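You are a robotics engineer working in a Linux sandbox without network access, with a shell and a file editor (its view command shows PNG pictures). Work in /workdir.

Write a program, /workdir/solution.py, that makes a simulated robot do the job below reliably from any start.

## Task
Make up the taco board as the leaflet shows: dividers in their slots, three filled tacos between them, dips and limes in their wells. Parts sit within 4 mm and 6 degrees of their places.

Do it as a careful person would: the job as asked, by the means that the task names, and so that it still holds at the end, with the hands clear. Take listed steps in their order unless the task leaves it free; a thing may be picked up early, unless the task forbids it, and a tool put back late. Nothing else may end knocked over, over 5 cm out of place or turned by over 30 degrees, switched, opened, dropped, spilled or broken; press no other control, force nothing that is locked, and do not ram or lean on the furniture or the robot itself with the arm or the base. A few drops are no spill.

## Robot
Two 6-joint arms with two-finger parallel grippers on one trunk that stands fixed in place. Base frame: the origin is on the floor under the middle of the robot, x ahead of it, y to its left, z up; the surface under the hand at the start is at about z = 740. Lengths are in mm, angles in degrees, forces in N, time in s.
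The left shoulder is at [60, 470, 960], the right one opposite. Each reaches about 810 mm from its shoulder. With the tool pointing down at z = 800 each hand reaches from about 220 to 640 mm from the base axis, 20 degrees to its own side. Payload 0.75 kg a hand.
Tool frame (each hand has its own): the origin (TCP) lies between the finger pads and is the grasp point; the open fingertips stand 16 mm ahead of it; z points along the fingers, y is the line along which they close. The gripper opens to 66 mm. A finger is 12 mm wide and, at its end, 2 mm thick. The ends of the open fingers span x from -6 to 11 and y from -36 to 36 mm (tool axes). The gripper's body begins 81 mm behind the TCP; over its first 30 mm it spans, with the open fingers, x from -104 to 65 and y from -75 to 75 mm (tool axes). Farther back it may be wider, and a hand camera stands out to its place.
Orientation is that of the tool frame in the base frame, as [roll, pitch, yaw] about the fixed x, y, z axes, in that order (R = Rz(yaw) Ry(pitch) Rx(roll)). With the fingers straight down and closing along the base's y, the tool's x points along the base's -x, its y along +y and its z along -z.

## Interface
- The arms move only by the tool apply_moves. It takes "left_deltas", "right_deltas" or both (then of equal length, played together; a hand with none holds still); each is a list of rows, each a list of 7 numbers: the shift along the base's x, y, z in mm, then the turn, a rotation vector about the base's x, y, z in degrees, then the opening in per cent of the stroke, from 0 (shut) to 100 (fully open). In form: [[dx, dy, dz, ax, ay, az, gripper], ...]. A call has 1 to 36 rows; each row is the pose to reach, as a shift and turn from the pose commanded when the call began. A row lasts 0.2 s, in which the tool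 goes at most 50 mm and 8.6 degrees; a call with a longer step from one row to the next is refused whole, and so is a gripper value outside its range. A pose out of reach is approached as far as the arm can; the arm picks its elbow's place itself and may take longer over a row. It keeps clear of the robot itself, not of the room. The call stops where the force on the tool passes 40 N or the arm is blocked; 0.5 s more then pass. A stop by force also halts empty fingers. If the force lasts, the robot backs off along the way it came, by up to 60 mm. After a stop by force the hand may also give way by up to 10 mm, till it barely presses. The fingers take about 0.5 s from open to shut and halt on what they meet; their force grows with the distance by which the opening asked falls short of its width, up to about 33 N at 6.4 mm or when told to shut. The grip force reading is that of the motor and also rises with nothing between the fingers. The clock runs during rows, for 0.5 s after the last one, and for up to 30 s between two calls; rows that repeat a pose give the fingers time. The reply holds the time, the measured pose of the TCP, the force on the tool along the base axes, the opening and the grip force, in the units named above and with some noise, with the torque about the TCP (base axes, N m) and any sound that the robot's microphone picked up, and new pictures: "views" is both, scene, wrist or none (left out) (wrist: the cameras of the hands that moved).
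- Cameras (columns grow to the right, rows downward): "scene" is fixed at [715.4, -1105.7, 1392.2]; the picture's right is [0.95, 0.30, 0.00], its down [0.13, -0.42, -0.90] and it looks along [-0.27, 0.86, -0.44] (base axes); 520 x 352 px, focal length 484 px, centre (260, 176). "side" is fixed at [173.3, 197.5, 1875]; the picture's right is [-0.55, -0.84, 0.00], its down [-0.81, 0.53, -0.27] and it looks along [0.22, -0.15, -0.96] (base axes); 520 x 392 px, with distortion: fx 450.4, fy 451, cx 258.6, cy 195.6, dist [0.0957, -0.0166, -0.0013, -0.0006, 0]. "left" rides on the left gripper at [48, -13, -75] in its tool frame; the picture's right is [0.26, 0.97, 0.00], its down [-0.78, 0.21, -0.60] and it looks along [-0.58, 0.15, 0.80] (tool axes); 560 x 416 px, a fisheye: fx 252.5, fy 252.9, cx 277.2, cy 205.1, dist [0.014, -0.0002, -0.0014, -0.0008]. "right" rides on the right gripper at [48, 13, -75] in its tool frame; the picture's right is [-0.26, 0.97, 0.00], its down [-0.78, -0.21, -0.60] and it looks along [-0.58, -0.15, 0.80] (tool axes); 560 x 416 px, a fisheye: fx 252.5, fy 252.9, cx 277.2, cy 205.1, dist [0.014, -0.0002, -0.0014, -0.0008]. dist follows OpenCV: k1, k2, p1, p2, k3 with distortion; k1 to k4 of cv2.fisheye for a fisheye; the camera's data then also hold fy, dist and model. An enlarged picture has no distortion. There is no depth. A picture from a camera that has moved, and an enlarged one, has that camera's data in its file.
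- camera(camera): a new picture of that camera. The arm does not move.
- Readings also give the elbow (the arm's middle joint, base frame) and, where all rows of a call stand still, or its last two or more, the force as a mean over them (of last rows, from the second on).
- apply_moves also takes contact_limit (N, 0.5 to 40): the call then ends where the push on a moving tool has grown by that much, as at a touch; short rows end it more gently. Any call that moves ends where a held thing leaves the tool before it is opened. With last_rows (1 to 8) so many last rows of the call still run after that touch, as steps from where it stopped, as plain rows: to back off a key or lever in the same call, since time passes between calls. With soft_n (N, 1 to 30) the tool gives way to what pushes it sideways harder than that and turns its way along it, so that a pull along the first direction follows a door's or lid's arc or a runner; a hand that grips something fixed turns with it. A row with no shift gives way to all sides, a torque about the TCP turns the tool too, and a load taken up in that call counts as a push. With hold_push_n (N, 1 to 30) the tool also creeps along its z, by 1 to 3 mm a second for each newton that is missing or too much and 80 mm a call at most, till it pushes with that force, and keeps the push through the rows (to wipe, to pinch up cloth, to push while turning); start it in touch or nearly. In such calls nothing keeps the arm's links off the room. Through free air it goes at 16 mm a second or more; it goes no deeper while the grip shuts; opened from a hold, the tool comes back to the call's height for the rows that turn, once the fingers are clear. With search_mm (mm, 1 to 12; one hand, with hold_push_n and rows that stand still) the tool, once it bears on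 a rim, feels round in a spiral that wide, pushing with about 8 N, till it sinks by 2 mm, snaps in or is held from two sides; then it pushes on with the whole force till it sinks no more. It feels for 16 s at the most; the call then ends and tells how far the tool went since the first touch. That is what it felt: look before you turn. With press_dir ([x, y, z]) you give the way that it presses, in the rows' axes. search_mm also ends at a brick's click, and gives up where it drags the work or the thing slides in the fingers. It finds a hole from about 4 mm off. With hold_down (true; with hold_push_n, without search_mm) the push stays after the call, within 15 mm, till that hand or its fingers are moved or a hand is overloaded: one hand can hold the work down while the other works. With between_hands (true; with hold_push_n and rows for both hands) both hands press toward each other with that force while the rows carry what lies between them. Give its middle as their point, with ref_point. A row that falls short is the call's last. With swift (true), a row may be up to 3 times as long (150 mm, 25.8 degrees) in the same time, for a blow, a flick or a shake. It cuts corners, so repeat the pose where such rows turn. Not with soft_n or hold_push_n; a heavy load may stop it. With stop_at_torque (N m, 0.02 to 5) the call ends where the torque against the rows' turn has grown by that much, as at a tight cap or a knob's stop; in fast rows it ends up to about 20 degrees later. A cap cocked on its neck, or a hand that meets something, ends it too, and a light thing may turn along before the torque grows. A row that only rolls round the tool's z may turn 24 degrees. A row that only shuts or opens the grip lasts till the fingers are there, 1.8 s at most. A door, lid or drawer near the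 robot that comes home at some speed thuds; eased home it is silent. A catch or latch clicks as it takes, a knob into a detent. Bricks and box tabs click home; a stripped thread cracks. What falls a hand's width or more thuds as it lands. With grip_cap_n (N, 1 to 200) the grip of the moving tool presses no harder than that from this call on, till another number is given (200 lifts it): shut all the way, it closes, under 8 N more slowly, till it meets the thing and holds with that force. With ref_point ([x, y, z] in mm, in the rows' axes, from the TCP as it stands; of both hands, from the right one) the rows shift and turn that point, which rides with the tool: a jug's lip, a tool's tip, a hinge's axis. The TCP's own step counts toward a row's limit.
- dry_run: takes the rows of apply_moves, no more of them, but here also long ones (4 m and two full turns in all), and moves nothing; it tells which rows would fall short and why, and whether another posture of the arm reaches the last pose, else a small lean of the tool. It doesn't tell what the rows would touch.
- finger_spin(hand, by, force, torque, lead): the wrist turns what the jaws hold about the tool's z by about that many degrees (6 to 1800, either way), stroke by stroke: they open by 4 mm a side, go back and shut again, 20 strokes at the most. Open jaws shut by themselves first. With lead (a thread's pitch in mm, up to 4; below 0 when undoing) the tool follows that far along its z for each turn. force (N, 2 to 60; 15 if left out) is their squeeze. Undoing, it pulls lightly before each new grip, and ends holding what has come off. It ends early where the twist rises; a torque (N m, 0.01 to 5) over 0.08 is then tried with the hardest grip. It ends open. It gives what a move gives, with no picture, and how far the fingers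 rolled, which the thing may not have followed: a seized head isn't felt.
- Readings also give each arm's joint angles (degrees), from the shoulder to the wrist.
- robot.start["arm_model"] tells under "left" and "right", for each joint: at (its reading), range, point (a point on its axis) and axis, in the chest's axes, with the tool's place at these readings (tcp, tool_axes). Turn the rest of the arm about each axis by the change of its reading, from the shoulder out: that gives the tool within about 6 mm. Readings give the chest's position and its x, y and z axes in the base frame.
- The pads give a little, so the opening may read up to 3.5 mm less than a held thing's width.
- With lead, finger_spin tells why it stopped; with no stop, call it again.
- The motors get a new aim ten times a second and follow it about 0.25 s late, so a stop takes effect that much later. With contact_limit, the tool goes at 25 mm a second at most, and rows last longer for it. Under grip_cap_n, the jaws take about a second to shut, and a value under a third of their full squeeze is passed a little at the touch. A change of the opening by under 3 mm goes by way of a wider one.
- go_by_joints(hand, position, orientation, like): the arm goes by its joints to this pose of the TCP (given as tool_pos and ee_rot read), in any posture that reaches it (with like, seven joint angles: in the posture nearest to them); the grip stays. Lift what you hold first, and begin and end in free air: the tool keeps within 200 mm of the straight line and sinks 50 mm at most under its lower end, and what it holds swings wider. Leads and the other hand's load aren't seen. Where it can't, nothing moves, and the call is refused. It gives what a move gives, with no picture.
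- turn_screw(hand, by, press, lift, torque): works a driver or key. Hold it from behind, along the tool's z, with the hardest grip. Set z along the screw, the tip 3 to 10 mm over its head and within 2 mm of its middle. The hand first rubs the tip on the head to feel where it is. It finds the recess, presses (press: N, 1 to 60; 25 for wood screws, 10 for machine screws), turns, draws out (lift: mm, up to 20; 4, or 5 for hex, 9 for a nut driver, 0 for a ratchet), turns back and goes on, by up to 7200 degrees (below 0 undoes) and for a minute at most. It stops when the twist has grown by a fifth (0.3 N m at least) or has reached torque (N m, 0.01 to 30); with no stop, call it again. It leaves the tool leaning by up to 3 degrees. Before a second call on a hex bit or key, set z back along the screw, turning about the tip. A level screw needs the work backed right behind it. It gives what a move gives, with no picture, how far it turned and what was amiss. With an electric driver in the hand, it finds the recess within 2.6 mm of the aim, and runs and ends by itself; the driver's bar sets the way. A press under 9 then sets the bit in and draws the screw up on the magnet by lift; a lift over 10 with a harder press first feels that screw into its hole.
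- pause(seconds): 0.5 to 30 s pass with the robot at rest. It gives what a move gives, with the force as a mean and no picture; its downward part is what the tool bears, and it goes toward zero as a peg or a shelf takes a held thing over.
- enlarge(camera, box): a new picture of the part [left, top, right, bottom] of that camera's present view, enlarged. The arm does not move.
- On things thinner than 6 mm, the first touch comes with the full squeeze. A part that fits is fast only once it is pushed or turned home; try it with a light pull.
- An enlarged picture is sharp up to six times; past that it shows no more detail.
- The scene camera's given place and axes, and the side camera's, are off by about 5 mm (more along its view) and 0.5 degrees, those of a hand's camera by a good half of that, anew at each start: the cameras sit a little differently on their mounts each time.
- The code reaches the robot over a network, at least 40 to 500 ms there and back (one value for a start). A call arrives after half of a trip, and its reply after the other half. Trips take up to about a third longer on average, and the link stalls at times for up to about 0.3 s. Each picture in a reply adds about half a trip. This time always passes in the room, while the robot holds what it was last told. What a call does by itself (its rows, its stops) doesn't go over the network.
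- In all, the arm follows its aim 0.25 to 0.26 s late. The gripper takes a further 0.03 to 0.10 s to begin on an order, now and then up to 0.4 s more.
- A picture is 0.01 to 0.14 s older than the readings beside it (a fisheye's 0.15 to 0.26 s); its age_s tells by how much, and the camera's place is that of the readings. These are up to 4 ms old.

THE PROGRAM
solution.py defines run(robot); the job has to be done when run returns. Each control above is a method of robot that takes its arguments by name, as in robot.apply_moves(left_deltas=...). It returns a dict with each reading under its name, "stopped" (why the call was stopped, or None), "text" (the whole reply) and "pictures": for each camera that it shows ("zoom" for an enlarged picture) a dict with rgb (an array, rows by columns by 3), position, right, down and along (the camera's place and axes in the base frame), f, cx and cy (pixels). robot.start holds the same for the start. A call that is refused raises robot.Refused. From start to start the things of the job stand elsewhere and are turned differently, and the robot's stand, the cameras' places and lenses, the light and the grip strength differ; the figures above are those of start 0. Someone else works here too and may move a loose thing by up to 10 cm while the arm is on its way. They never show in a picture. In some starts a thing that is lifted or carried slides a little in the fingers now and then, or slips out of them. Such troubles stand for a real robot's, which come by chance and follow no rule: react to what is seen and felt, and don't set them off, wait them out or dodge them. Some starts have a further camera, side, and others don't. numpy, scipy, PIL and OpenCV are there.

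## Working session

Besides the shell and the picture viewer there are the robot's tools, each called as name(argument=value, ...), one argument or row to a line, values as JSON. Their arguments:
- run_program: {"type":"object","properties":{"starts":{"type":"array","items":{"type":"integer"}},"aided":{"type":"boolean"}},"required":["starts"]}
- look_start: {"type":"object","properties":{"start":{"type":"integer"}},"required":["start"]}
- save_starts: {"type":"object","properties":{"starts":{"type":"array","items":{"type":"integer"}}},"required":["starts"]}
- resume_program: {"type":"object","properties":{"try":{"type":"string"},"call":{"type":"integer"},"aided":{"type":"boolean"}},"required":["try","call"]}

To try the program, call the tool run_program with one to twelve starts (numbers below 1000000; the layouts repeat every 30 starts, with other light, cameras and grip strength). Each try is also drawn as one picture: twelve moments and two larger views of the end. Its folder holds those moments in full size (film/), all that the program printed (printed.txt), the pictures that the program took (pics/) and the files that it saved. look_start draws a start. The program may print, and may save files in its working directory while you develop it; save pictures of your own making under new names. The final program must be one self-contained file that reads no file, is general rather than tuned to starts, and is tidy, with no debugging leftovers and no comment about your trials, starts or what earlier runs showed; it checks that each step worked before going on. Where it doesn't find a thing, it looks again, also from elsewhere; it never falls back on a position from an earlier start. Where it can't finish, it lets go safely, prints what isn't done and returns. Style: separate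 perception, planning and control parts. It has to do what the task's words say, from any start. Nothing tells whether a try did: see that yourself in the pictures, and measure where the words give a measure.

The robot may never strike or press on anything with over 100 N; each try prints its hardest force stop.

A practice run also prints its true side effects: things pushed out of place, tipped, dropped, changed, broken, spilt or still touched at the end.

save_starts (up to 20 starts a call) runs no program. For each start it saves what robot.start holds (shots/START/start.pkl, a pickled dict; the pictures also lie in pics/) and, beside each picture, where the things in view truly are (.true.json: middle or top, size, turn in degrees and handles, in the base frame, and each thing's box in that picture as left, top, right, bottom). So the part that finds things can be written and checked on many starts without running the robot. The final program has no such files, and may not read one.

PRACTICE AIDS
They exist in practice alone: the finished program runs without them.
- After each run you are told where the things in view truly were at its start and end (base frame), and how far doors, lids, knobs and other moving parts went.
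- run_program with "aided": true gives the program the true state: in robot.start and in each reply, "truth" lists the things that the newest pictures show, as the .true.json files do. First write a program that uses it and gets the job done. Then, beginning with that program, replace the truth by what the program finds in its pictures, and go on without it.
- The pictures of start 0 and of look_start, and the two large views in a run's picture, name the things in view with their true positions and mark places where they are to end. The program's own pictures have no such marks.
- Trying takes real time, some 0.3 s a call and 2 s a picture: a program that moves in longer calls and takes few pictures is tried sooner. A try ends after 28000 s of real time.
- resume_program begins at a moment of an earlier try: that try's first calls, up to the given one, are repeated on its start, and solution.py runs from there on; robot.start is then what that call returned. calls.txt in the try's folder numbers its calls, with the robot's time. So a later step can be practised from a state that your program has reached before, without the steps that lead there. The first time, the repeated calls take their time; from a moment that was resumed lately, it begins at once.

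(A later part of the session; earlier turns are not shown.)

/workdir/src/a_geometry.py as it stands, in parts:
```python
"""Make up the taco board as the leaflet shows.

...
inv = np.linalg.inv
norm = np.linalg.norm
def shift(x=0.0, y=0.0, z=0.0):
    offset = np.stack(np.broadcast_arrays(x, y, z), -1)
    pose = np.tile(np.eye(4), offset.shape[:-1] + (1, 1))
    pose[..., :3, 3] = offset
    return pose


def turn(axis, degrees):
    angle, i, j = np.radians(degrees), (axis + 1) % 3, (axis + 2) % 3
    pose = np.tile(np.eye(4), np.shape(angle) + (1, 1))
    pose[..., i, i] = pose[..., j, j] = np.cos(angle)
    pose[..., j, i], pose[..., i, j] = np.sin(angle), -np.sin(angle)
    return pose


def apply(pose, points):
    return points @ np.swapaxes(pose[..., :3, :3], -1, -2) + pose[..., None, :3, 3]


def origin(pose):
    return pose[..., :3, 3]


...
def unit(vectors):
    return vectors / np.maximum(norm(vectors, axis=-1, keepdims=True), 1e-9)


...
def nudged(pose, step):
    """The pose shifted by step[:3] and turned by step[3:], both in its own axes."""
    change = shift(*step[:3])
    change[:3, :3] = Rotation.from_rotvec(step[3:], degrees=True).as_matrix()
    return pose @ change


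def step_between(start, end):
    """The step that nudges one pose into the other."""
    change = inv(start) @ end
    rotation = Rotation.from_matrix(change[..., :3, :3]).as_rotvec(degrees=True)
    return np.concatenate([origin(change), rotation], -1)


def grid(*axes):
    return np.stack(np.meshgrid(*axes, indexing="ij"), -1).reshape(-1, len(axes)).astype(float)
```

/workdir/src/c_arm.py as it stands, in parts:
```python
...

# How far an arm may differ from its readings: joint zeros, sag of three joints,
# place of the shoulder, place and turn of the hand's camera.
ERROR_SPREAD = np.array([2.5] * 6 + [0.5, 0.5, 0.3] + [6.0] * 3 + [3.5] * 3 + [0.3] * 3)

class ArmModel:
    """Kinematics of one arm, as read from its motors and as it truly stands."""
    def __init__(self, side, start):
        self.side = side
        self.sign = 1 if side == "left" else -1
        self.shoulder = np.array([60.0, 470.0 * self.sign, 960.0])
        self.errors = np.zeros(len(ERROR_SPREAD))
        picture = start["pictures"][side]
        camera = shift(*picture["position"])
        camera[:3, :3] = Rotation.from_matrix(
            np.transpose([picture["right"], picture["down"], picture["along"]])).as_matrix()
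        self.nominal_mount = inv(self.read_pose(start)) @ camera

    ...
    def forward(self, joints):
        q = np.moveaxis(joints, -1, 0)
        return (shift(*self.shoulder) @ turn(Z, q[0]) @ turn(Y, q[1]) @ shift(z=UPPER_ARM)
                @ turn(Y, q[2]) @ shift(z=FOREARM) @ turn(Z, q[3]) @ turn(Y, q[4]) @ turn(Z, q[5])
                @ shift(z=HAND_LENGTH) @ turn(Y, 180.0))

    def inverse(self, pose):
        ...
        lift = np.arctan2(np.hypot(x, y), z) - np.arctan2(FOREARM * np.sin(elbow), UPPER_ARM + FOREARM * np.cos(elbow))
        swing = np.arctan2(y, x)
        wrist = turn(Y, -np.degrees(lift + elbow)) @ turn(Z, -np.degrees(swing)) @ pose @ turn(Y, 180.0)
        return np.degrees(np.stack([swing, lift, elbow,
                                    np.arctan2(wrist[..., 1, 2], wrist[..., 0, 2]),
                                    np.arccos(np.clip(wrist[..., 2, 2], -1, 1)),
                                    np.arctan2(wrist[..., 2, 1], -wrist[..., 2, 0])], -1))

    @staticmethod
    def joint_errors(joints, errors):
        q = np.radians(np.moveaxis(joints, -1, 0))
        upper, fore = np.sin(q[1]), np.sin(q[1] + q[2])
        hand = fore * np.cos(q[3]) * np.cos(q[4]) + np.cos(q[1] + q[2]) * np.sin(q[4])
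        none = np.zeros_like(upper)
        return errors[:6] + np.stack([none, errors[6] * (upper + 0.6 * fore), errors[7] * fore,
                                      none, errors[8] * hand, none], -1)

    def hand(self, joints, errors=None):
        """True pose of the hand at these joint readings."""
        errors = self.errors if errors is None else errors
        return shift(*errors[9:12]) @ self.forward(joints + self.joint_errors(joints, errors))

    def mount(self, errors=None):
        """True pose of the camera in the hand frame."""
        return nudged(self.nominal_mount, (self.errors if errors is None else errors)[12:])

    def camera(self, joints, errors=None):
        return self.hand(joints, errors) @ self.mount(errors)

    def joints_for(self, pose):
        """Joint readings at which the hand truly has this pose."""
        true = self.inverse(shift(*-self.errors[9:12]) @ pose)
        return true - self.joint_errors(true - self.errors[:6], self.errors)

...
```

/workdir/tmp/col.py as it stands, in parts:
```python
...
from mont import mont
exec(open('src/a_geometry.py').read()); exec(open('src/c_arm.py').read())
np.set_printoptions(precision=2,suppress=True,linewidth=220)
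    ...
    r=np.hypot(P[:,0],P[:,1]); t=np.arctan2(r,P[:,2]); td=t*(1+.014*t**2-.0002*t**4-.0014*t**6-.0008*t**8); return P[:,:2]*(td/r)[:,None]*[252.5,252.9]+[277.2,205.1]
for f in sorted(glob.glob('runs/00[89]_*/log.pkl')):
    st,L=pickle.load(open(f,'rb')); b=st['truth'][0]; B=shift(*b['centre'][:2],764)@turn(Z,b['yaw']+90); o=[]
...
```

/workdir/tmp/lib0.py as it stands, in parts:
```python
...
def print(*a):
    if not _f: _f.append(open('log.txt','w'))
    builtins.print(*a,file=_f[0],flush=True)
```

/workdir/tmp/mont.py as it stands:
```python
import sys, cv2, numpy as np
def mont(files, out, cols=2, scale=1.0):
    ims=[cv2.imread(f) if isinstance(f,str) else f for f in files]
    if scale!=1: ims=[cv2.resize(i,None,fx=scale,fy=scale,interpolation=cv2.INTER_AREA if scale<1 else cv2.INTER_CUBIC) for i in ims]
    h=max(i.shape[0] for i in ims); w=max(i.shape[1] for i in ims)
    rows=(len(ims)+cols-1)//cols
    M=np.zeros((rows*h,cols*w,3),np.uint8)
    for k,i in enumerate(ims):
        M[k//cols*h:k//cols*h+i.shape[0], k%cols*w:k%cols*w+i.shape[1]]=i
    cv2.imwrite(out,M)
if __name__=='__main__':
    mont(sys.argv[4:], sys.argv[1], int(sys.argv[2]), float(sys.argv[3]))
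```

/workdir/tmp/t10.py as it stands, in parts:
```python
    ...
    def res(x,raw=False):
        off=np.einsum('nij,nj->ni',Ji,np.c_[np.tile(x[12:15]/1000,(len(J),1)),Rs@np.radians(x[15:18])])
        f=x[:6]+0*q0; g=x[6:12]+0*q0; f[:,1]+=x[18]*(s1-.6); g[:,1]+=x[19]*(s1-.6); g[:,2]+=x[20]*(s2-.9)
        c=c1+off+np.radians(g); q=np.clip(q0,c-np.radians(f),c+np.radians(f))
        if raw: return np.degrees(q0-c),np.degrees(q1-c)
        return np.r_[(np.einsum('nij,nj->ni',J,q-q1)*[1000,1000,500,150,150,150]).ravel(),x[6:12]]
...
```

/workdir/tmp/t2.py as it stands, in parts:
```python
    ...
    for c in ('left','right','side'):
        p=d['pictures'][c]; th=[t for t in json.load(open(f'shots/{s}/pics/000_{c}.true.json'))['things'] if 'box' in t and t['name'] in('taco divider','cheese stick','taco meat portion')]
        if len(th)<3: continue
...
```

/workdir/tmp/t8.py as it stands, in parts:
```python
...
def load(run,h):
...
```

View /workdir/tmp/a.png

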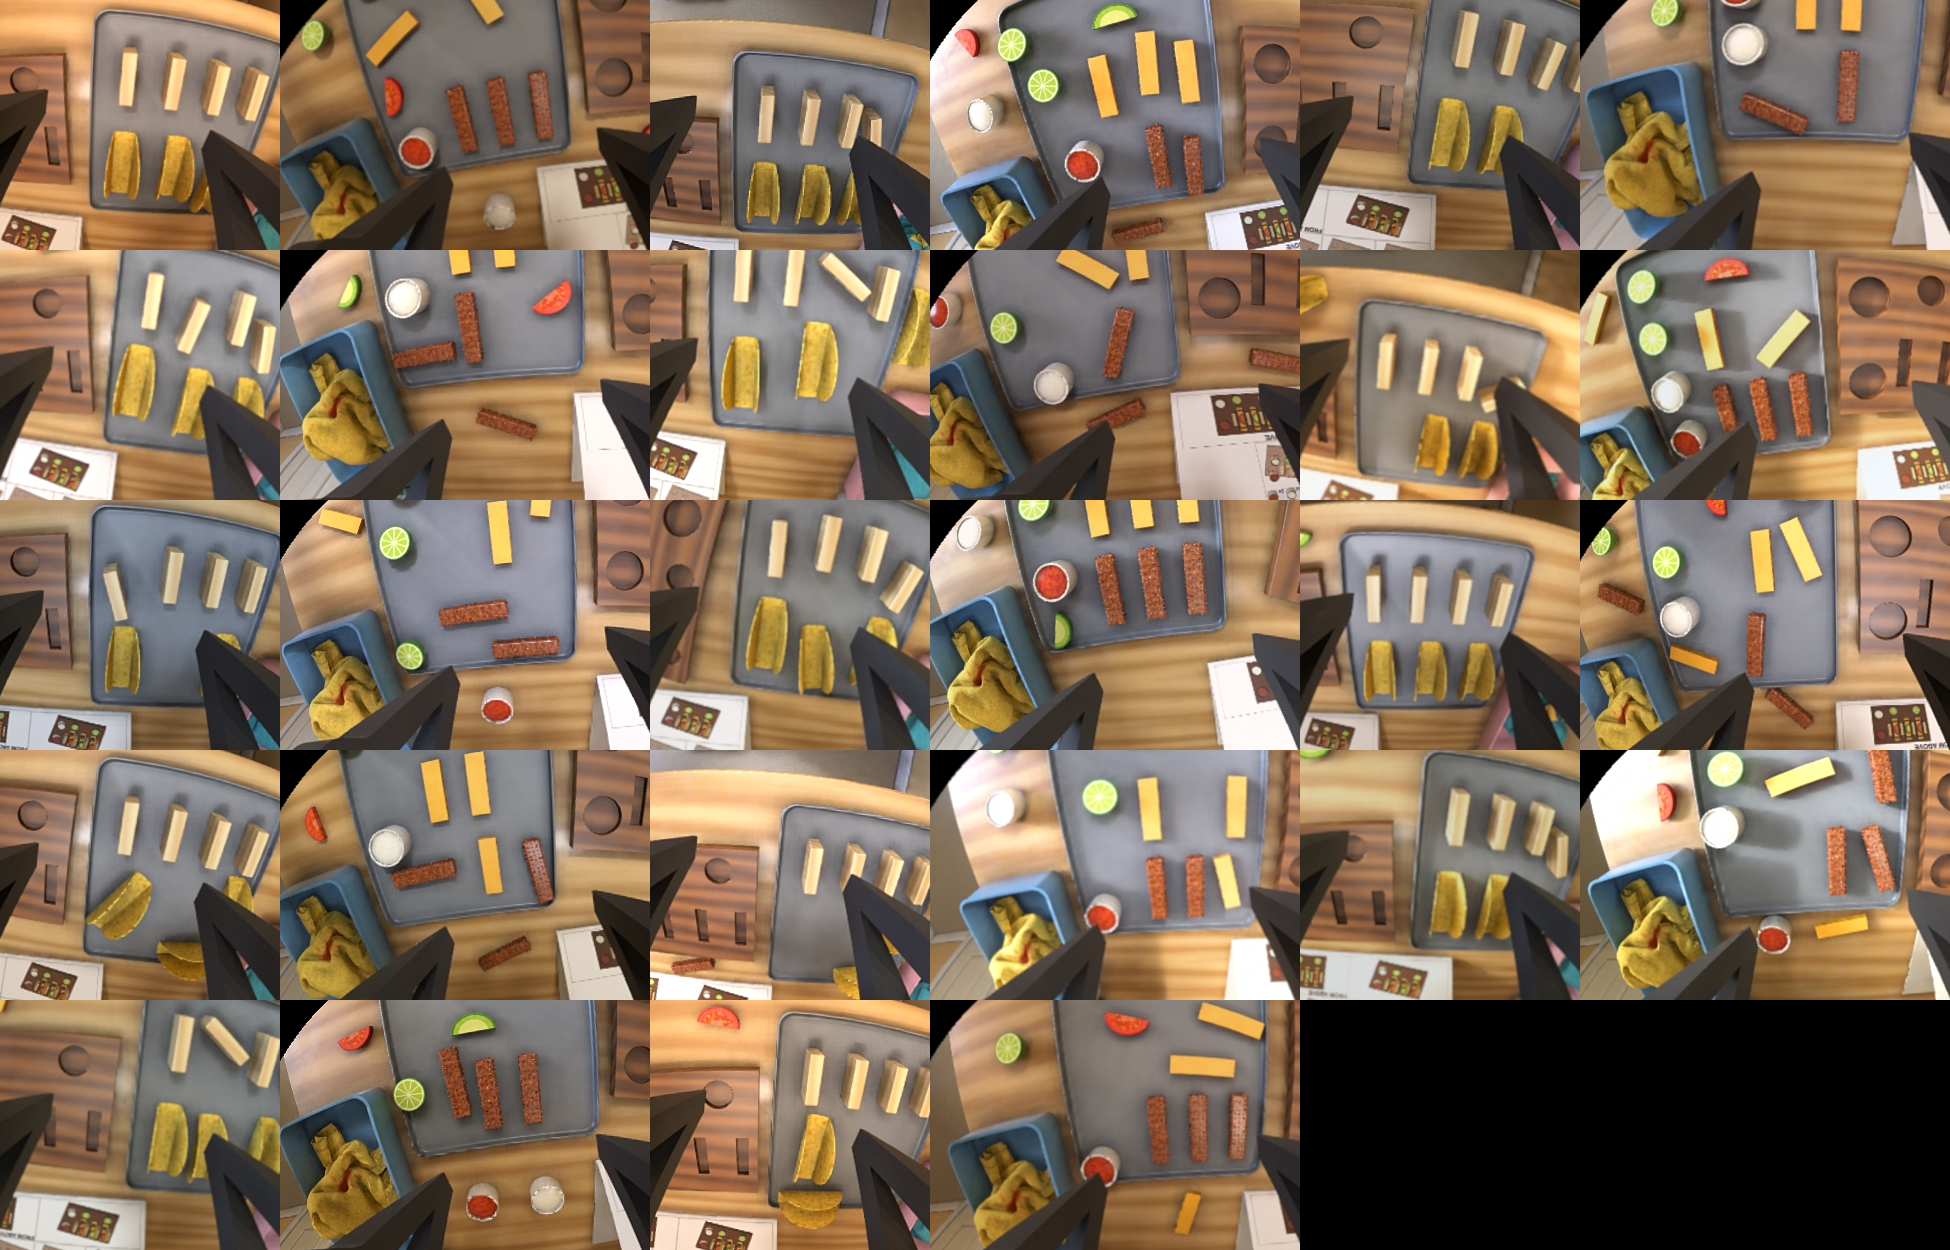

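```bash
cd /workdir; cat > src/b_things.py <<'E'
# =============================================================================
# Models of the things
# =============================================================================

TABLE = 740.0
TRAY_FLOOR = 4.0
BOARD_TOP = 24.0
HOLE_DEPTH = 10.0


def rectangle(length, width):
    return np.array([[-1, -1], [1, -1], [1, 1], [-1, 1]]) * [length / 2, width / 2]


def circle(diameter, sides=32):
    angles = np.arange(sides) * 2 * np.pi / sides
    return np.column_stack([np.cos(angles), np.sin(angles)]) * diameter / 2


def segment(chord, rise):
    """A slice's outline about the middle of its bounding box, the round side toward -y."""
    radius = (chord ** 2 / 4 + rise ** 2) / (2 * rise)
    angles = np.linspace(-1, 1, 15) * np.arcsin(chord / 2 / radius)
    return np.column_stack([radius * np.sin(angles), radius * (1 - np.cos(angles)) - rise / 2])


def prism(outline, *heights):
    return np.vstack([np.column_stack([outline, np.full(len(outline), z)]) for z in heights])


def hull_planes(corners):
    return np.unique(ConvexHull(corners).equations.round(5), axis=0)


class Shape:
    """A rigid form of convex pieces that stands on z = 0, with samples along its edges.

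    Each sample has a point, a direction and the normals of the two faces that meet
    there.  Holes are outlines in the top face, of which only the rims are sampled.
    """

    def __init__(self, *pieces, holes=(), pitch=2.5):
        self.pieces = pieces
        self.corners = np.vstack(pieces)
        self.planes = [hull_planes(corners) for corners in pieces]
        self.size = np.ptp(self.corners, axis=0)
        self.radius = norm(self.corners[:, :2], axis=1).max()
        self.footprint = self.corners[ConvexHull(self.corners[:, :2]).vertices, :2]
        edges = [edge + (False,) for corners in pieces for edge in self._creases(corners)]
        for hole in holes:
            rim, up = prism(hole, self.size[Z]), np.eye(3)[Z]
            edges += [(a, b, up, unit(np.cross(up, b - a)), True) for a, b in zip(rim, np.roll(rim, -1, 0))]
        samples = []
        for a, b, first, second, is_rim in edges:
            count = max(1, round(norm(b - a) / pitch))
            samples += [(a + (b - a) * (i + 0.5) / count, unit(b - a), (first, second), is_rim) for i in range(count)]
        self.points, self.directions, self.normals, self.rims = map(np.array, zip(*samples))
        self.sharp = (self.normals[:, 0] * self.normals[:, 1]).sum(1) < 0.6

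    @staticmethod
    def _creases(corners):
        hull = ConvexHull(corners)
        for face, neighbours in enumerate(hull.neighbors):
            for opposite, other in enumerate(neighbours):
                first, second = hull.equations[[face, other], :3]
                if face < other and first @ second < 0.9999:
                    yield (*corners[np.delete(hull.simplices[face], opposite)], first, second)


def shell_shape(length=124.0, foot=33.7, mouth=51.0, height=59.0, end=4.0, wall=1.8):
    angles = np.linspace(0, np.pi, 17)
    x = np.append(length / 2 * np.cos(angles), [-length / 2, length / 2])
    z = np.append(end + (height - end) * np.sin(angles), [0, 0])
    y = (foot + (mouth - foot) * z / height) / 2
    side = np.vstack([np.column_stack([x, y - inset, z]) for inset in (0, wall)])
    return Shape(side, side * [1, -1, 1], prism(rectangle(length, foot), 0, wall))


def lime_shape(diameter=42.0, height=24.0, foot=20.0):
    angles = np.linspace(0, np.arccos(foot / diameter), 4)
    return Shape(np.vstack([prism(circle(diameter * np.cos(a), 24), height * (1 - np.sin(a) / np.sin(angles[-1])))
                            for a in angles]))


def tray_shape(length=350.0, width=280.0, height=12.0, rim=8.0):
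    ends = [rectangle(rim, width) + [side * (length - rim) / 2, 0] for side in (1, -1)]
    sides = [rectangle(length, rim) + [0, side * (width - rim) / 2] for side in (1, -1)]
    return Shape(*[prism(outline, 0, height) for outline in ends + sides],
                 prism(rectangle(length, width), 0, TRAY_FLOOR), pitch=12.0)


def leaflet_shape(depth=170.0, width=420.0, height=243.0):
    foot = prism(rectangle(depth, width), 0)
    return Shape(np.vstack([foot, foot[1:3] + [0, 0, height]]), pitch=10.0)


@dataclass(eq=False)
class Kind:
    """A sort of thing: its form, its colours, and the turn after which it looks the same (0: round)."""

    name: str
    shape: Shape
    period: float
    colours: tuple
    face: tuple = ()


CUP = Shape(prism(circle(54.0), 0, 34.0))
SLICE = Shape(prism(segment(58.0, 25.0), 0, 12.0))

DIVIDER = Kind("divider", Shape(prism(rectangle(70.0, 18.0), 0, 44.0)), 180, ("beech",))
SHELL = Kind("shell", shell_shape(), 180, ("maize",))
MEAT = Kind("meat", Shape(prism(rectangle(99.0, 25.0), 0, 20.0)), 180, ("meat",))
CHEESE = Kind("cheese", Shape(prism(rectangle(84.0, 24.0), 0, 12.0)), 180, ("cheese",))
TOMATO = Kind("tomato slice", SLICE, 360, ("red",))
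AVOCADO = Kind("avocado slice", SLICE, 360, ("green",))
LIME = Kind("lime", lime_shape(), 0, ("green",))
CREAM = Kind("cream dip", CUP, 0, ("white",))
SALSA = Kind("salsa dip", CUP, 0, ("white", "red"), face=("red",))

SLOTS = [(33.0, y) for y in (136.0, 68.0, 0.0, -68.0)]
LIME_WELLS = [(-74.0, 102.0), (-74.0, -34.0)]
DIP_WELLS = [(60.0, -120.0), (-58.0, -120.0)]
HOLES = ([rectangle(71.6, 19.6) + at for at in SLOTS] + [circle(43.6) + at for at in LIME_WELLS]
         + [circle(55.6) + at for at in DIP_WELLS])

BOARD = Kind("board", Shape(prism(rectangle(220.0, 320.0), 0, BOARD_TOP), holes=HOLES, pitch=4.0), 360, ("walnut",))
TRAY = Kind("tray", tray_shape(), 180, ("grey",))
LEAFLET = Kind("leaflet", leaflet_shape(), 360, ("white",))
BIN = Kind("bin", Shape(prism(rectangle(280.0, 190.0), 0, 80.0), pitch=8.0), 180, ("plastic",))


E
cat > src/d_perception.py <<'E'
# =============================================================================
# Perception
# =============================================================================

BOARD_COLOUR = np.array([143.0, 100.0, 73.0])

# Typical colours of each material, from shaded to glaring, under a light that gives the board its colour.
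SWATCHES = {
    "beech": [(225, 195, 145), (170, 140, 95), (120, 95, 60), (245, 228, 190)],
    "maize": [(190, 145, 40), (140, 105, 25), (95, 70, 15), (235, 195, 70)],
    "meat": [(125, 60, 42), (80, 38, 26), (160, 90, 68)],
    "cheese": [(235, 165, 60), (250, 205, 100), (190, 125, 40), (140, 90, 25)],
    "red": [(205, 55, 35), (140, 30, 22), (240, 110, 90)],
    "green": [(175, 200, 90), (80, 125, 35), (40, 70, 20), (220, 235, 150)],
    "white": [(235, 228, 222), (200, 190, 180), (165, 150, 140)],
    "walnut": [(150, 100, 70), (120, 88, 72), (165, 120, 95), (90, 60, 45)],
    "grey": [(125, 122, 125), (85, 85, 90), (165, 163, 170)],
    "plastic": [(70, 105, 135), (110, 150, 195), (190, 125, 140), (140, 85, 95)],
    "table": [(205, 160, 100), (170, 125, 75), (235, 190, 135), (130, 98, 60), (205, 165, 130)],
    "dark": [(45, 43, 43), (20, 20, 20)],
}
OPPONENT = np.array([[1 / 3, 1 / 3, 1 / 3], [1.0, -1.0, 0.0], [0.0, 1.0, -1.0]], np.float32)
COLOUR_SPREAD = np.array([0.25, 0.05, 0.09])


def opponent(rgb):
    """Brightness, redness and yellowness on a logarithmic scale."""
    return np.log(np.asarray(rgb, np.float32) + 15) @ OPPONENT.T


def material_tables():
    """For each material, how likely each cell of the colour cube is to show it."""
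    cells = opponent(grid(*[np.arange(3, 256, 6)] * 3)) / COLOUR_SPREAD
    likeness = {name: np.max([(1 + ((cells - swatch) ** 2).sum(1) / 8) ** -5
                              for swatch in opponent(swatches) / COLOUR_SPREAD], 0)
                for name, swatches in SWATCHES.items()}
    total = sum(likeness.values()) + 1e-4
    return {name: (value / total).astype(np.float32) for name, value in likeness.items()}


MATERIALS = material_tables()

FINGER_WEDGE = np.array([[side * (7 + 0.25 * z), y, z] for z in (-0.7, 68.0)
                         for y in (0.085 * z, 2.5 + 0.42 * z) for side in (1, -1)])
FINGER_ROOT = np.array([[side * x, y, z] for x, z in ((20, 56), (26, 59), (27.5, 64), (25, 72), (20, 115))
                        for y in (6, 29) for side in (1, -1)])


def placed_planes(planes, pose):
    normals = planes[:, :3] @ pose[:3, :3].T
    return np.column_stack([normals, planes[:, 3] - normals @ origin(pose)])


def hits(planes, eye, points, before=1.0):
    """Whether the lines of sight enter a convex piece before that share of the way to the points."""
    slopes = (points - eye) @ planes[:, :3].T + 1e-9
    shares = -(planes[:, :3] @ eye + planes[:, 3]) / slopes
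    entry = np.where(slopes < 0, shares, 0).max(1)
    return entry < np.minimum(np.where(slopes > 0, shares, np.inf).min(1), before)


def sample(image, pixels):
    flat = pixels.reshape(-1, pixels.shape[-2], 2).astype(np.float32)
    values = cv2.remap(image, flat, None, cv2.INTER_LINEAR, borderMode=cv2.BORDER_REPLICATE)
    return values.reshape(pixels.shape[:-1] + image.shape[2:])


@dataclass(eq=False)
class Thing:
    kind: Kind
    pose: np.ndarray

    @property
    def middle(self):
        return apply(self.pose, np.array([[0, 0, self.kind.shape.size[Z] / 2]]))[0]


class View:
    """One picture of a hand's fisheye camera, and where it was taken from."""

    FIELD = 1.07

    def __init__(self, arm, joints, opening, picture):
        self.arm, self.joints, self.opening, self.rgb = arm, joints, opening, picture["rgb"]
        self.focal = np.array([picture["f"], picture.get("fy", picture["f"])])
        self.centre = np.array([picture["cx"], picture["cy"]])
        self.distortion = np.append(np.asarray(picture["dist"])[::-1], 1.0)
        self.tones = opponent(cv2.GaussianBlur(self.rgb.astype(np.float32), (0, 0), 0.6)) * np.float32([1, 2, 1.2])
        across, down = (cv2.Sobel(self.tones, -1, *order, scale=1 / 8) for order in ((1, 0), (0, 1)))
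        doubled = np.dstack([(across ** 2 - down ** 2).sum(2), 2 * (across * down).sum(2)])
        self.grain = cv2.GaussianBlur(doubled / (norm(doubled, axis=2, keepdims=True) + 0.04 ** 2), (0, 0), 0.8)
        self.refresh()

    def refresh(self):
        """Take over the arm's present calibration and white balance."""
        self.hand, self.camera = self.arm.hand(self.joints), self.arm.camera(self.joints)
        self.eye = origin(self.camera)
        balanced = np.where(self.rgb < 250, np.minimum(self.rgb * self.arm.balance, 255), self.rgb)
        self.cells = (balanced // 6).astype(np.int32) @ np.int32([43 * 43, 43, 1])
        rows, columns = np.indices(self.rgb.shape[:2])
        free = (norm((np.dstack([columns, rows]) - self.centre) / self.focal, axis=2) < self.FIELD).astype(np.uint8)
        for piece, side in itertools.product((FINGER_WEDGE, FINGER_ROOT), (1, -1)):
            corners = apply(self.hand, (piece + [0, self.opening / 2, 0]) * [1, side, 1])
            pixels = self.project((corners + corners[:, None]).reshape(-1, 3) / 2)
            cv2.fillConvexPoly(free, cv2.convexHull(pixels.round().astype(np.int32)), 0)
        self.free = cv2.erode(free, np.ones((7, 7)), borderValue=0).astype(np.float32)

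    def project(self, points):
        local = (points - self.eye) @ self.camera[:3, :3]
        off_axis = np.maximum(np.hypot(local[..., 0], local[..., 1]), 1e-9)
        angle = np.minimum(np.arctan2(off_axis, local[..., 2]), 1.5)
        stretch = angle * np.polyval(self.distortion, angle ** 2) / off_axis
        return local[..., :2] * stretch[..., None] * self.focal + self.centre

    def material(self, names):
        return sum(MATERIALS[name] for name in names)[self.cells]

    def shows(self, points, others=()):
        """Which points lie in the picture, hidden by neither the fingers nor the other things."""
        shown = sample(self.free, self.project(points)) > 0.9
        centre = points.mean(0)
        sight, extent = centre - self.eye, norm(points - centre, axis=1).max()
        for thing in others:
            nearest = self.eye + sight * np.clip((thing.middle - self.eye) @ sight / (sight @ sight), 0, 1)
            if norm(thing.middle - nearest) < extent + norm(thing.kind.shape.size) / 2:
                for planes in thing.kind.shape.planes:
                    shown &= ~hits(placed_planes(planes, thing.pose) - [0, 0, 0, 0.5], self.eye, points, 0.985)
        return shown


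class Contour:
    """The edges of a shape as a view would show them, and how they move with its pose."""

    def __init__(self, view, kind, pose, others):
        shape = kind.shape
        eye = apply(inv(pose), view.eye[None])[0]
        sights = unit(eye - shape.points)
        facing = np.einsum("nij,nj->ni", shape.normals, sights)
        boundary = (facing[:, 0] > 0) != (facing[:, 1] > 0)
        index = np.flatnonzero(boundary | (shape.sharp & (facing.min(1) > np.where(shape.rims, 0, 0.12))))
        for planes in shape.planes:
            index = index[~hits(planes + [0, 0, 0, 0.1], eye, shape.points[index], 1.0)]
        shown = view.shows(apply(pose, shape.points[index]), others)
        self.share = shown.mean()
        index = index[shown]
        self.count = len(index)
        points, self.rims = shape.points[index], shape.rims[index]
        outward = unit(np.cross(shape.directions[index], sights[index]))
        outward *= np.where((outward * shape.normals[index, 1]).sum(1) * self.rims
                            + (outward * shape.normals[index].sum(1)).sum(1) * ~self.rims < 0, -1, 1)[:, None]
        self.outline = boundary[index] & ~self.rims
        for planes in shape.planes:
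            self.outline &= ~hits(planes, eye, points + outward, np.inf)
        self.pixels = view.project(apply(pose, points))
        by_shift = np.stack([view.project(apply(pose, points + axis * 0.1)) - self.pixels
                             for axis in np.eye(3)], -1) / 0.1
        self.motion = np.concatenate([by_shift, np.radians(np.cross(points[:, None], by_shift))], -1)
        along = np.einsum("nij,nj->ni", by_shift, shape.directions[index])
        self.weights = np.minimum(norm(along, axis=1) * 1.5, 1.0)
        self.along = unit(along)
        self.across = self.along[:, ::-1] * [1, -1]
        self.across *= np.sign(np.einsum("ni,nij,nj->n", self.across, by_shift, outward))[:, None]

    def likeness(self, view, material, steps):
        """How well the picture's edges and colours agree with the contour after each step."""
        pixels = self.pixels + (self.motion @ steps.T).transpose(2, 0, 1)
        x, y = self.across.T
        score = (sample(view.grain, pixels) * np.column_stack([x * x - y * y, 2 * x * y])).sum(2)
        if self.outline.any():
            rim, across = pixels[:, self.outline], 2.0 * self.across[self.outline]
            score[:, self.outline] += sample(material, rim - across) - sample(material, rim + across)
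        return score @ self.weights / self.weights.sum()

    def edges(self, view, material, reach):
        """Offsets and strengths of the picture's edges on a line across each sample."""
        offsets = np.arange(-reach - 2, reach + 2.1, 0.5)
        lines = self.pixels[:, None] + offsets[:, None] * self.across[:, None]
        tones = sum(sample(view.tones, lines + side * self.along[:, None]) for side in (-1.2, 0, 1.2)) / 3
        slope = np.gradient(tones, 0.5, axis=1)
        strength = np.where(self.rims[:, None], -slope[..., 0], norm(slope, axis=2))
        before, at, after = strength[:, 3:-5], strength[:, 4:-4], strength[:, 5:-3]
        peaks = (at >= before) & (at > after) & (at > 0)
        places = offsets[4:-4] + 0.25 * (before - after) / np.minimum(before - 2 * at + after, -1e-6) * peaks
        own = sample(material, lines)
        fitting = np.where(self.outline[:, None], np.clip(0.6 + own[:, :-8] - own[:, 8:], 0.15, 1.0), 0.8)
        return places, peaks * fitting * at ** 2 / (at ** 2 + 0.035 ** 2)


@dataclass
class Match:
    """A pose found in a view: how firmly (information), on how much of the thing (share), and how well."""

    pose: np.ndarray
    information: np.ndarray = field(default_factory=lambda: np.zeros((6, 6)))
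    share: float = 0.0
    support: float = 0.0
    colour: float = 0.0

    @property
    def quality(self):
        return self.support + 0.5 * self.colour


def search(view, kind, pose, others, span):
    """The best pose on a grid of steps within the span along each of the six axes."""
    contour = Contour(view, kind, pose, others)
    if contour.count < 8:
        return pose
    pace = np.sqrt((contour.motion ** 2).sum(1).mean(0))
    counts = np.minimum(np.ceil(np.asarray(span) * pace / 1.5), 9).astype(int)
    steps = grid(*[np.linspace(-limit, limit, 2 * count + 1) for limit, count in zip(span, counts)])
    scores = contour.likeness(view, view.material(kind.colours), steps)
    return nudged(pose, steps[np.argmax(scores - 0.03 * ((steps / np.maximum(span, 1e-9)) ** 2).sum(1))])


def fit(view, kind, pose, others, spread, expected=None, reaches=(4.0, 2.5, 2.0)):
    """Move the pose till its edges lie on the picture's, held near the expected pose by the spread."""
    material = view.material(kind.colours)
    expected = pose if expected is None else expected
    stiffness = np.diag(1 / np.square(spread))
    for reach in reaches:
        contour = Contour(view, kind, pose, others)
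        if contour.count < 8:
            return Match(pose)
        places, strengths = contour.edges(view, material, reach)
        motion = np.einsum("ni,nij->nj", contour.across, contour.motion)
        astray, step, rows = step_between(expected, pose), np.zeros(6), np.arange(contour.count)
        for width in reach * np.array([0.7, 0.5, 0.4]):
            nearness = strengths / (1 + ((places - (motion @ step)[:, None]) / width) ** 2) ** 2
            best = nearness.argmax(1)
            weighted = motion.T * nearness[rows, best] * contour.weights
            step = np.linalg.solve(weighted @ motion + stiffness, weighted @ places[rows, best] - stiffness @ astray)
        pose = nudged(pose, step)
    inner = sample(material, contour.pixels - 2.5 * contour.across)[contour.outline]
    return Match(pose, weighted @ motion, contour.share, np.average(nearness.max(1), weights=contour.weights),
                 inner.sum() / max(len(inner), 1))


def likely_poses(kind, views, most):
    """Poses on the table at which the views show a patch of the kind's colour and outline."""
    shape = kind.shape
    pitch = max(3.0, shape.radius / 30)
    xs, ys = np.arange(130, 950, pitch), np.arange(-760, 900, pitch)
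    top = shape.size[Z] * (0.6 if kind is SHELL else 1.0)
    points = grid(xs, ys, [TABLE + TRAY_FLOOR / 2 + top]).reshape(len(xs), len(ys), 3)
    total, weight = 0.0, 1e-3
    for view in views:
        pixels = view.project(points)
        trust = sample(view.free, pixels) * ((view.eye[Z] - points[..., Z]) / norm(view.eye - points, axis=2)) ** 4
        total, weight = total + trust * sample(view.material(kind.face or kind.colours), pixels), weight + trust
    plan = (total / weight).astype(np.float32)
    yaws = np.arange(0, kind.period or 1, np.clip(600 / shape.radius, 4, 15))
    half = int(shape.radius / pitch) + 4
    responses = []
    for yaw in yaws:
        inside = np.zeros((2 * half + 1,) * 2, np.float32)
        outline = shape.footprint @ turn(Z, yaw)[:2, :2].T / pitch + half
        cv2.fillConvexPoly(inside, (outline[:, ::-1] * 16).round().astype(np.int32), 1, shift=4)
        around = cv2.dilate(inside, np.ones((5, 5))) - inside
        responses.append(cv2.filter2D(plan, -1, inside / inside.sum() - around / around.sum()))
    best, best_yaw = np.max(responses, 0), np.argmax(responses, 0)
    poses = []
    while len(poses) < most and best.max() > 0.08:
        i, j = np.unravel_index(best.argmax(), best.shape)
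        poses.append(shift(xs[i], ys[j], TABLE) @ turn(Z, yaws[best_yaw[i, j]]))
        cv2.circle(best, (int(j), int(i)), int(0.7 * shape.radius / pitch), 0, -1)
    return poses


E
python3 - <<'E'
s=open('src/c_arm.py').read()
a=s.index("    @staticmethod\n    def joint_errors"); b=s.index("    def hand(")
s=s[:a]+s[b:]
s=s.replace("shift(*errors[9:12]) @ self.forward(joints + self.joint_errors(joints, errors))","shift(*errors[6:9]) @ self.forward(joints + errors[:6])").replace("errors)[12:])","errors)[9:])")
s=s.replace("""        true = self.inverse(shift(*-self.errors[9:12]) @ pose)
        return true - self.joint_errors(true - self.errors[:6], self.errors)""","        return self.inverse(shift(*-self.errors[6:9]) @ pose) - self.errors[:6]")
s=s.replace("""joint zeros, sag of three joints,
# place of the shoulder, place and turn of the hand's camera.
ERROR_SPREAD = np.array([2.5] * 6 + [0.5, 0.5, 0.3] + [6.0] * 3 + [3.5] * 3 + [0.3] * 3)""","""joint zeros, place of the shoulder,
# place and turn of the hand's camera.
ERROR_SPREAD = np.array([1.5, 1.0, 1.0, 3.0, 2.0, 3.0] + [7.0, 7.0, 4.0] + [2.5, 2.5, 4.0] + [0.3] * 3)""")
s=s.replace("        picture = start","        self.balance = np.ones(3)\n        picture = start")
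open('src/c_arm.py','w').write(s)
E
cat > tmp/dev.py <<'E'
import sys,pickle,glob,time,os; sys.path.insert(0,'/workdir/tmp')
from mont import mont
for _f in sorted(glob.glob('/workdir/src/[a-y]_*.py')): exec(compile(open(_f).read(),_f,'exec'))
np.set_printoptions(precision=2,suppress=True,linewidth=220)
NAMES={'taco board':BOARD,'taco divider':DIVIDER,'stand-up shell':SHELL,'taco meat portion':MEAT,'cheese stick':CHEESE,'tomato slice':TOMATO,'avocado slice':AVOCADO}
def true_things(tr): return [Thing(NAMES[t['name']],shift(*t['centre'][:2],t['foot_top_z'][0])@turn(Z,t['yaw']+90)) for t in tr if t['name'] in NAMES]
def draw(view,things,scale=1,crop=None,text=None,others=None,col=(255,0,255)):
    im=cv2.resize(view.rgb[:,:,::-1],None,fx=scale,fy=scale,interpolation=cv2.INTER_CUBIC)
    for t in things:
        c=Contour(view,t.kind,t.pose,[o for o in (things if others is None else others) if o is not t])
        for p,o in zip(c.pixels,c.outline):
            x,y=np.round((p+.5)*scale-.5).astype(int); im[y:y+1+(scale>1.9),x:x+1+(scale>1.9)]=col if o else (255,255,0)
    if crop is not None:
        P,r=crop; c=(view.project(P[None])[0]*scale); im=cv2.getRectSubPix(im,(r,r),(float(round(c[0]))+.5,float(round(c[1]))+.5))
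    if text: cv2.putText(im,text,(2,12),0,.42,(0,0,0),3); cv2.putText(im,text,(2,12),0,.42,(255,255,255),1)
    return im
def survey_runs():
    E=pickle.load(open('/workdir/tmp/boot.pkl','rb'))
    for f in sorted(glob.glob('runs/00[89]_*/log.pkl')):
        st,L=pickle.load(open(f,'rb')); arms={s:ArmModel(s,st) for s in('left','right')}
        for s,a in arms.items(): a.errors=np.delete(E[f,s],[6,7,8])
        yield f[14:16],st,arms,L
def mkviews(arms,L): return [View(arms[l['side']],l['joints'],l['opening'],l['picture']) for l in L]
E
cat > tmp/p1.py <<'E'
from dev import *
ims=[]
for name,st,arms,L in survey_runs():
    T=true_things(st['truth']); B=T[0].pose; good={s:a.errors for s,a in arms.items()}; o=[]
    for a in arms.values(): a.errors=a.errors*0
    t0=time.time()
    for l in L:
        if l['tag']!='cal': continue
        v=mkviews(arms,[l])[0]; ms=[]
        for p in likely_poses(BOARD,[v],1):
            for flip in(0,180):
                q=search(v,BOARD,p@turn(Z,flip),[],[22,22,0,0,0,6]); ms.append(fit(v,BOARD,q,[],[20,20,10,3,3,5],reaches=(10,8,6,4,3,2,2)))
        m=max(ms,key=lambda m:m.support); e=step_between(inv(v.arm.camera(v.joints,good[l['side']]))@B,inv(v.camera)@m.pose)
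        o.append(f'{m.support:.2f}/{min(x.support for x in ms):.2f}'+('*' if abs(e).max()>2.5 else ' '))
        if abs(e).max()>2.5: ims.append(draw(v,[Thing(BOARD,m.pose)],text=f'{name} {m.support:.2f}'))
    print(name,*o,round(time.time()-t0,1))
mont(ims[:12],'tmp/a.png',4,.85)
E
python3 tmp/p1.py
```

```text
60 0.61/0.27  0.24/0.24* 0.23/0.17* 0.56/0.26  0.58/0.22  0.66/0.31  0.55/0.26  0.34/0.22* 0.62/0.29  0.55/0.18* 6.0
62 0.67/0.31* 0.61/0.25* 0.28/0.19* 0.68/0.25* 0.09/0.07* 0.59/0.32  0.27/0.22* 0.66/0.26  0.61/0.23  0.62/0.29  6.3
61 0.65/0.29  0.59/0.28  0.60/0.32  0.64/0.21  0.61/0.29  0.61/0.24* 0.62/0.25* 0.23/0.21* 0.58/0.18* 0.57/0.23* 5.7
63 0.58/0.31  0.20/0.14* 0.51/0.26  0.55/0.30  0.58/0.22  0.67/0.30  0.14/0.13* 0.29/0.22* 0.64/0.32  0.65/0.31* 5.7
67 0.65/0.32  0.23/0.21* 0.53/0.21  0.62/0.26  0.60/0.32  0.68/0.29  0.26/0.21* 0.28/0.27* 0.66/0.34  0.68/0.22  5.5
69 0.50/0.27  0.45/0.20  0.42/0.25  0.45/0.23  0.44/0.24  0.59/0.25  0.19/0.15* 0.59/0.25  0.62/0.25  0.49/0.27* 5.2
72 0.63/0.28  0.62/0.27  0.62/0.27  0.63/0.20  0.65/0.33  0.65/0.32  0.64/0.26  0.65/0.33  0.64/0.33  0.65/0.30  5.2
74 0.60/0.31  0.56/0.19  0.54/0.30  0.59/0.29  0.54/0.26  0.69/0.35  0.66/0.33  0.57/0.30  0.69/0.35  0.65/0.23  5.4
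75 0.63/0.30  0.08/0.06* 0.50/0.25  0.60/0.22  0.60/0.33  0.66/0.34* 0.59/0.21* 0.61/0.32* 0.63/0.30* 0.60/0.29* 5.8
79 0.65/0.32  0.61/0.31  0.61/0.32  0.62/0.31  0.65/0.34  0.64/0.25* 0.22/0.21* 0.30/0.24* 0.61/0.32* 0.59/0.20* 5.3
82 0.66/0.23  0.24/0.24* 0.59/0.29  0.64/0.30  0.61/0.27  0.57/0.25  0.50/0.22  0.54/0.30  0.45/0.21  0.48/0.24  5.3
86 0.51/0.25* 0.31/0.14* 0.46/0.23* 0.50/0.21* 0.47/0.28  0.58/0.29* 0.55/0.23* 0.56/0.29* 0.53/0.31* 0.50/0.29* 5.8
87 0.62/0.31  0.54/0.27  0.55/0.24  0.54/0.22  0.54/0.31  0.70/0.34* 0.32/0.18* 0.68/0.24* 0.67/0.23* 0.66/0.31* 5.6
89 0.67/0.31  0.66/0.31  0.62/0.18  0.25/0.22* 0.64/0.34  0.16/0.14* 0.56/0.25  0.57/0.08  0.24/0.17* 0.25/0.18* 5.4
```

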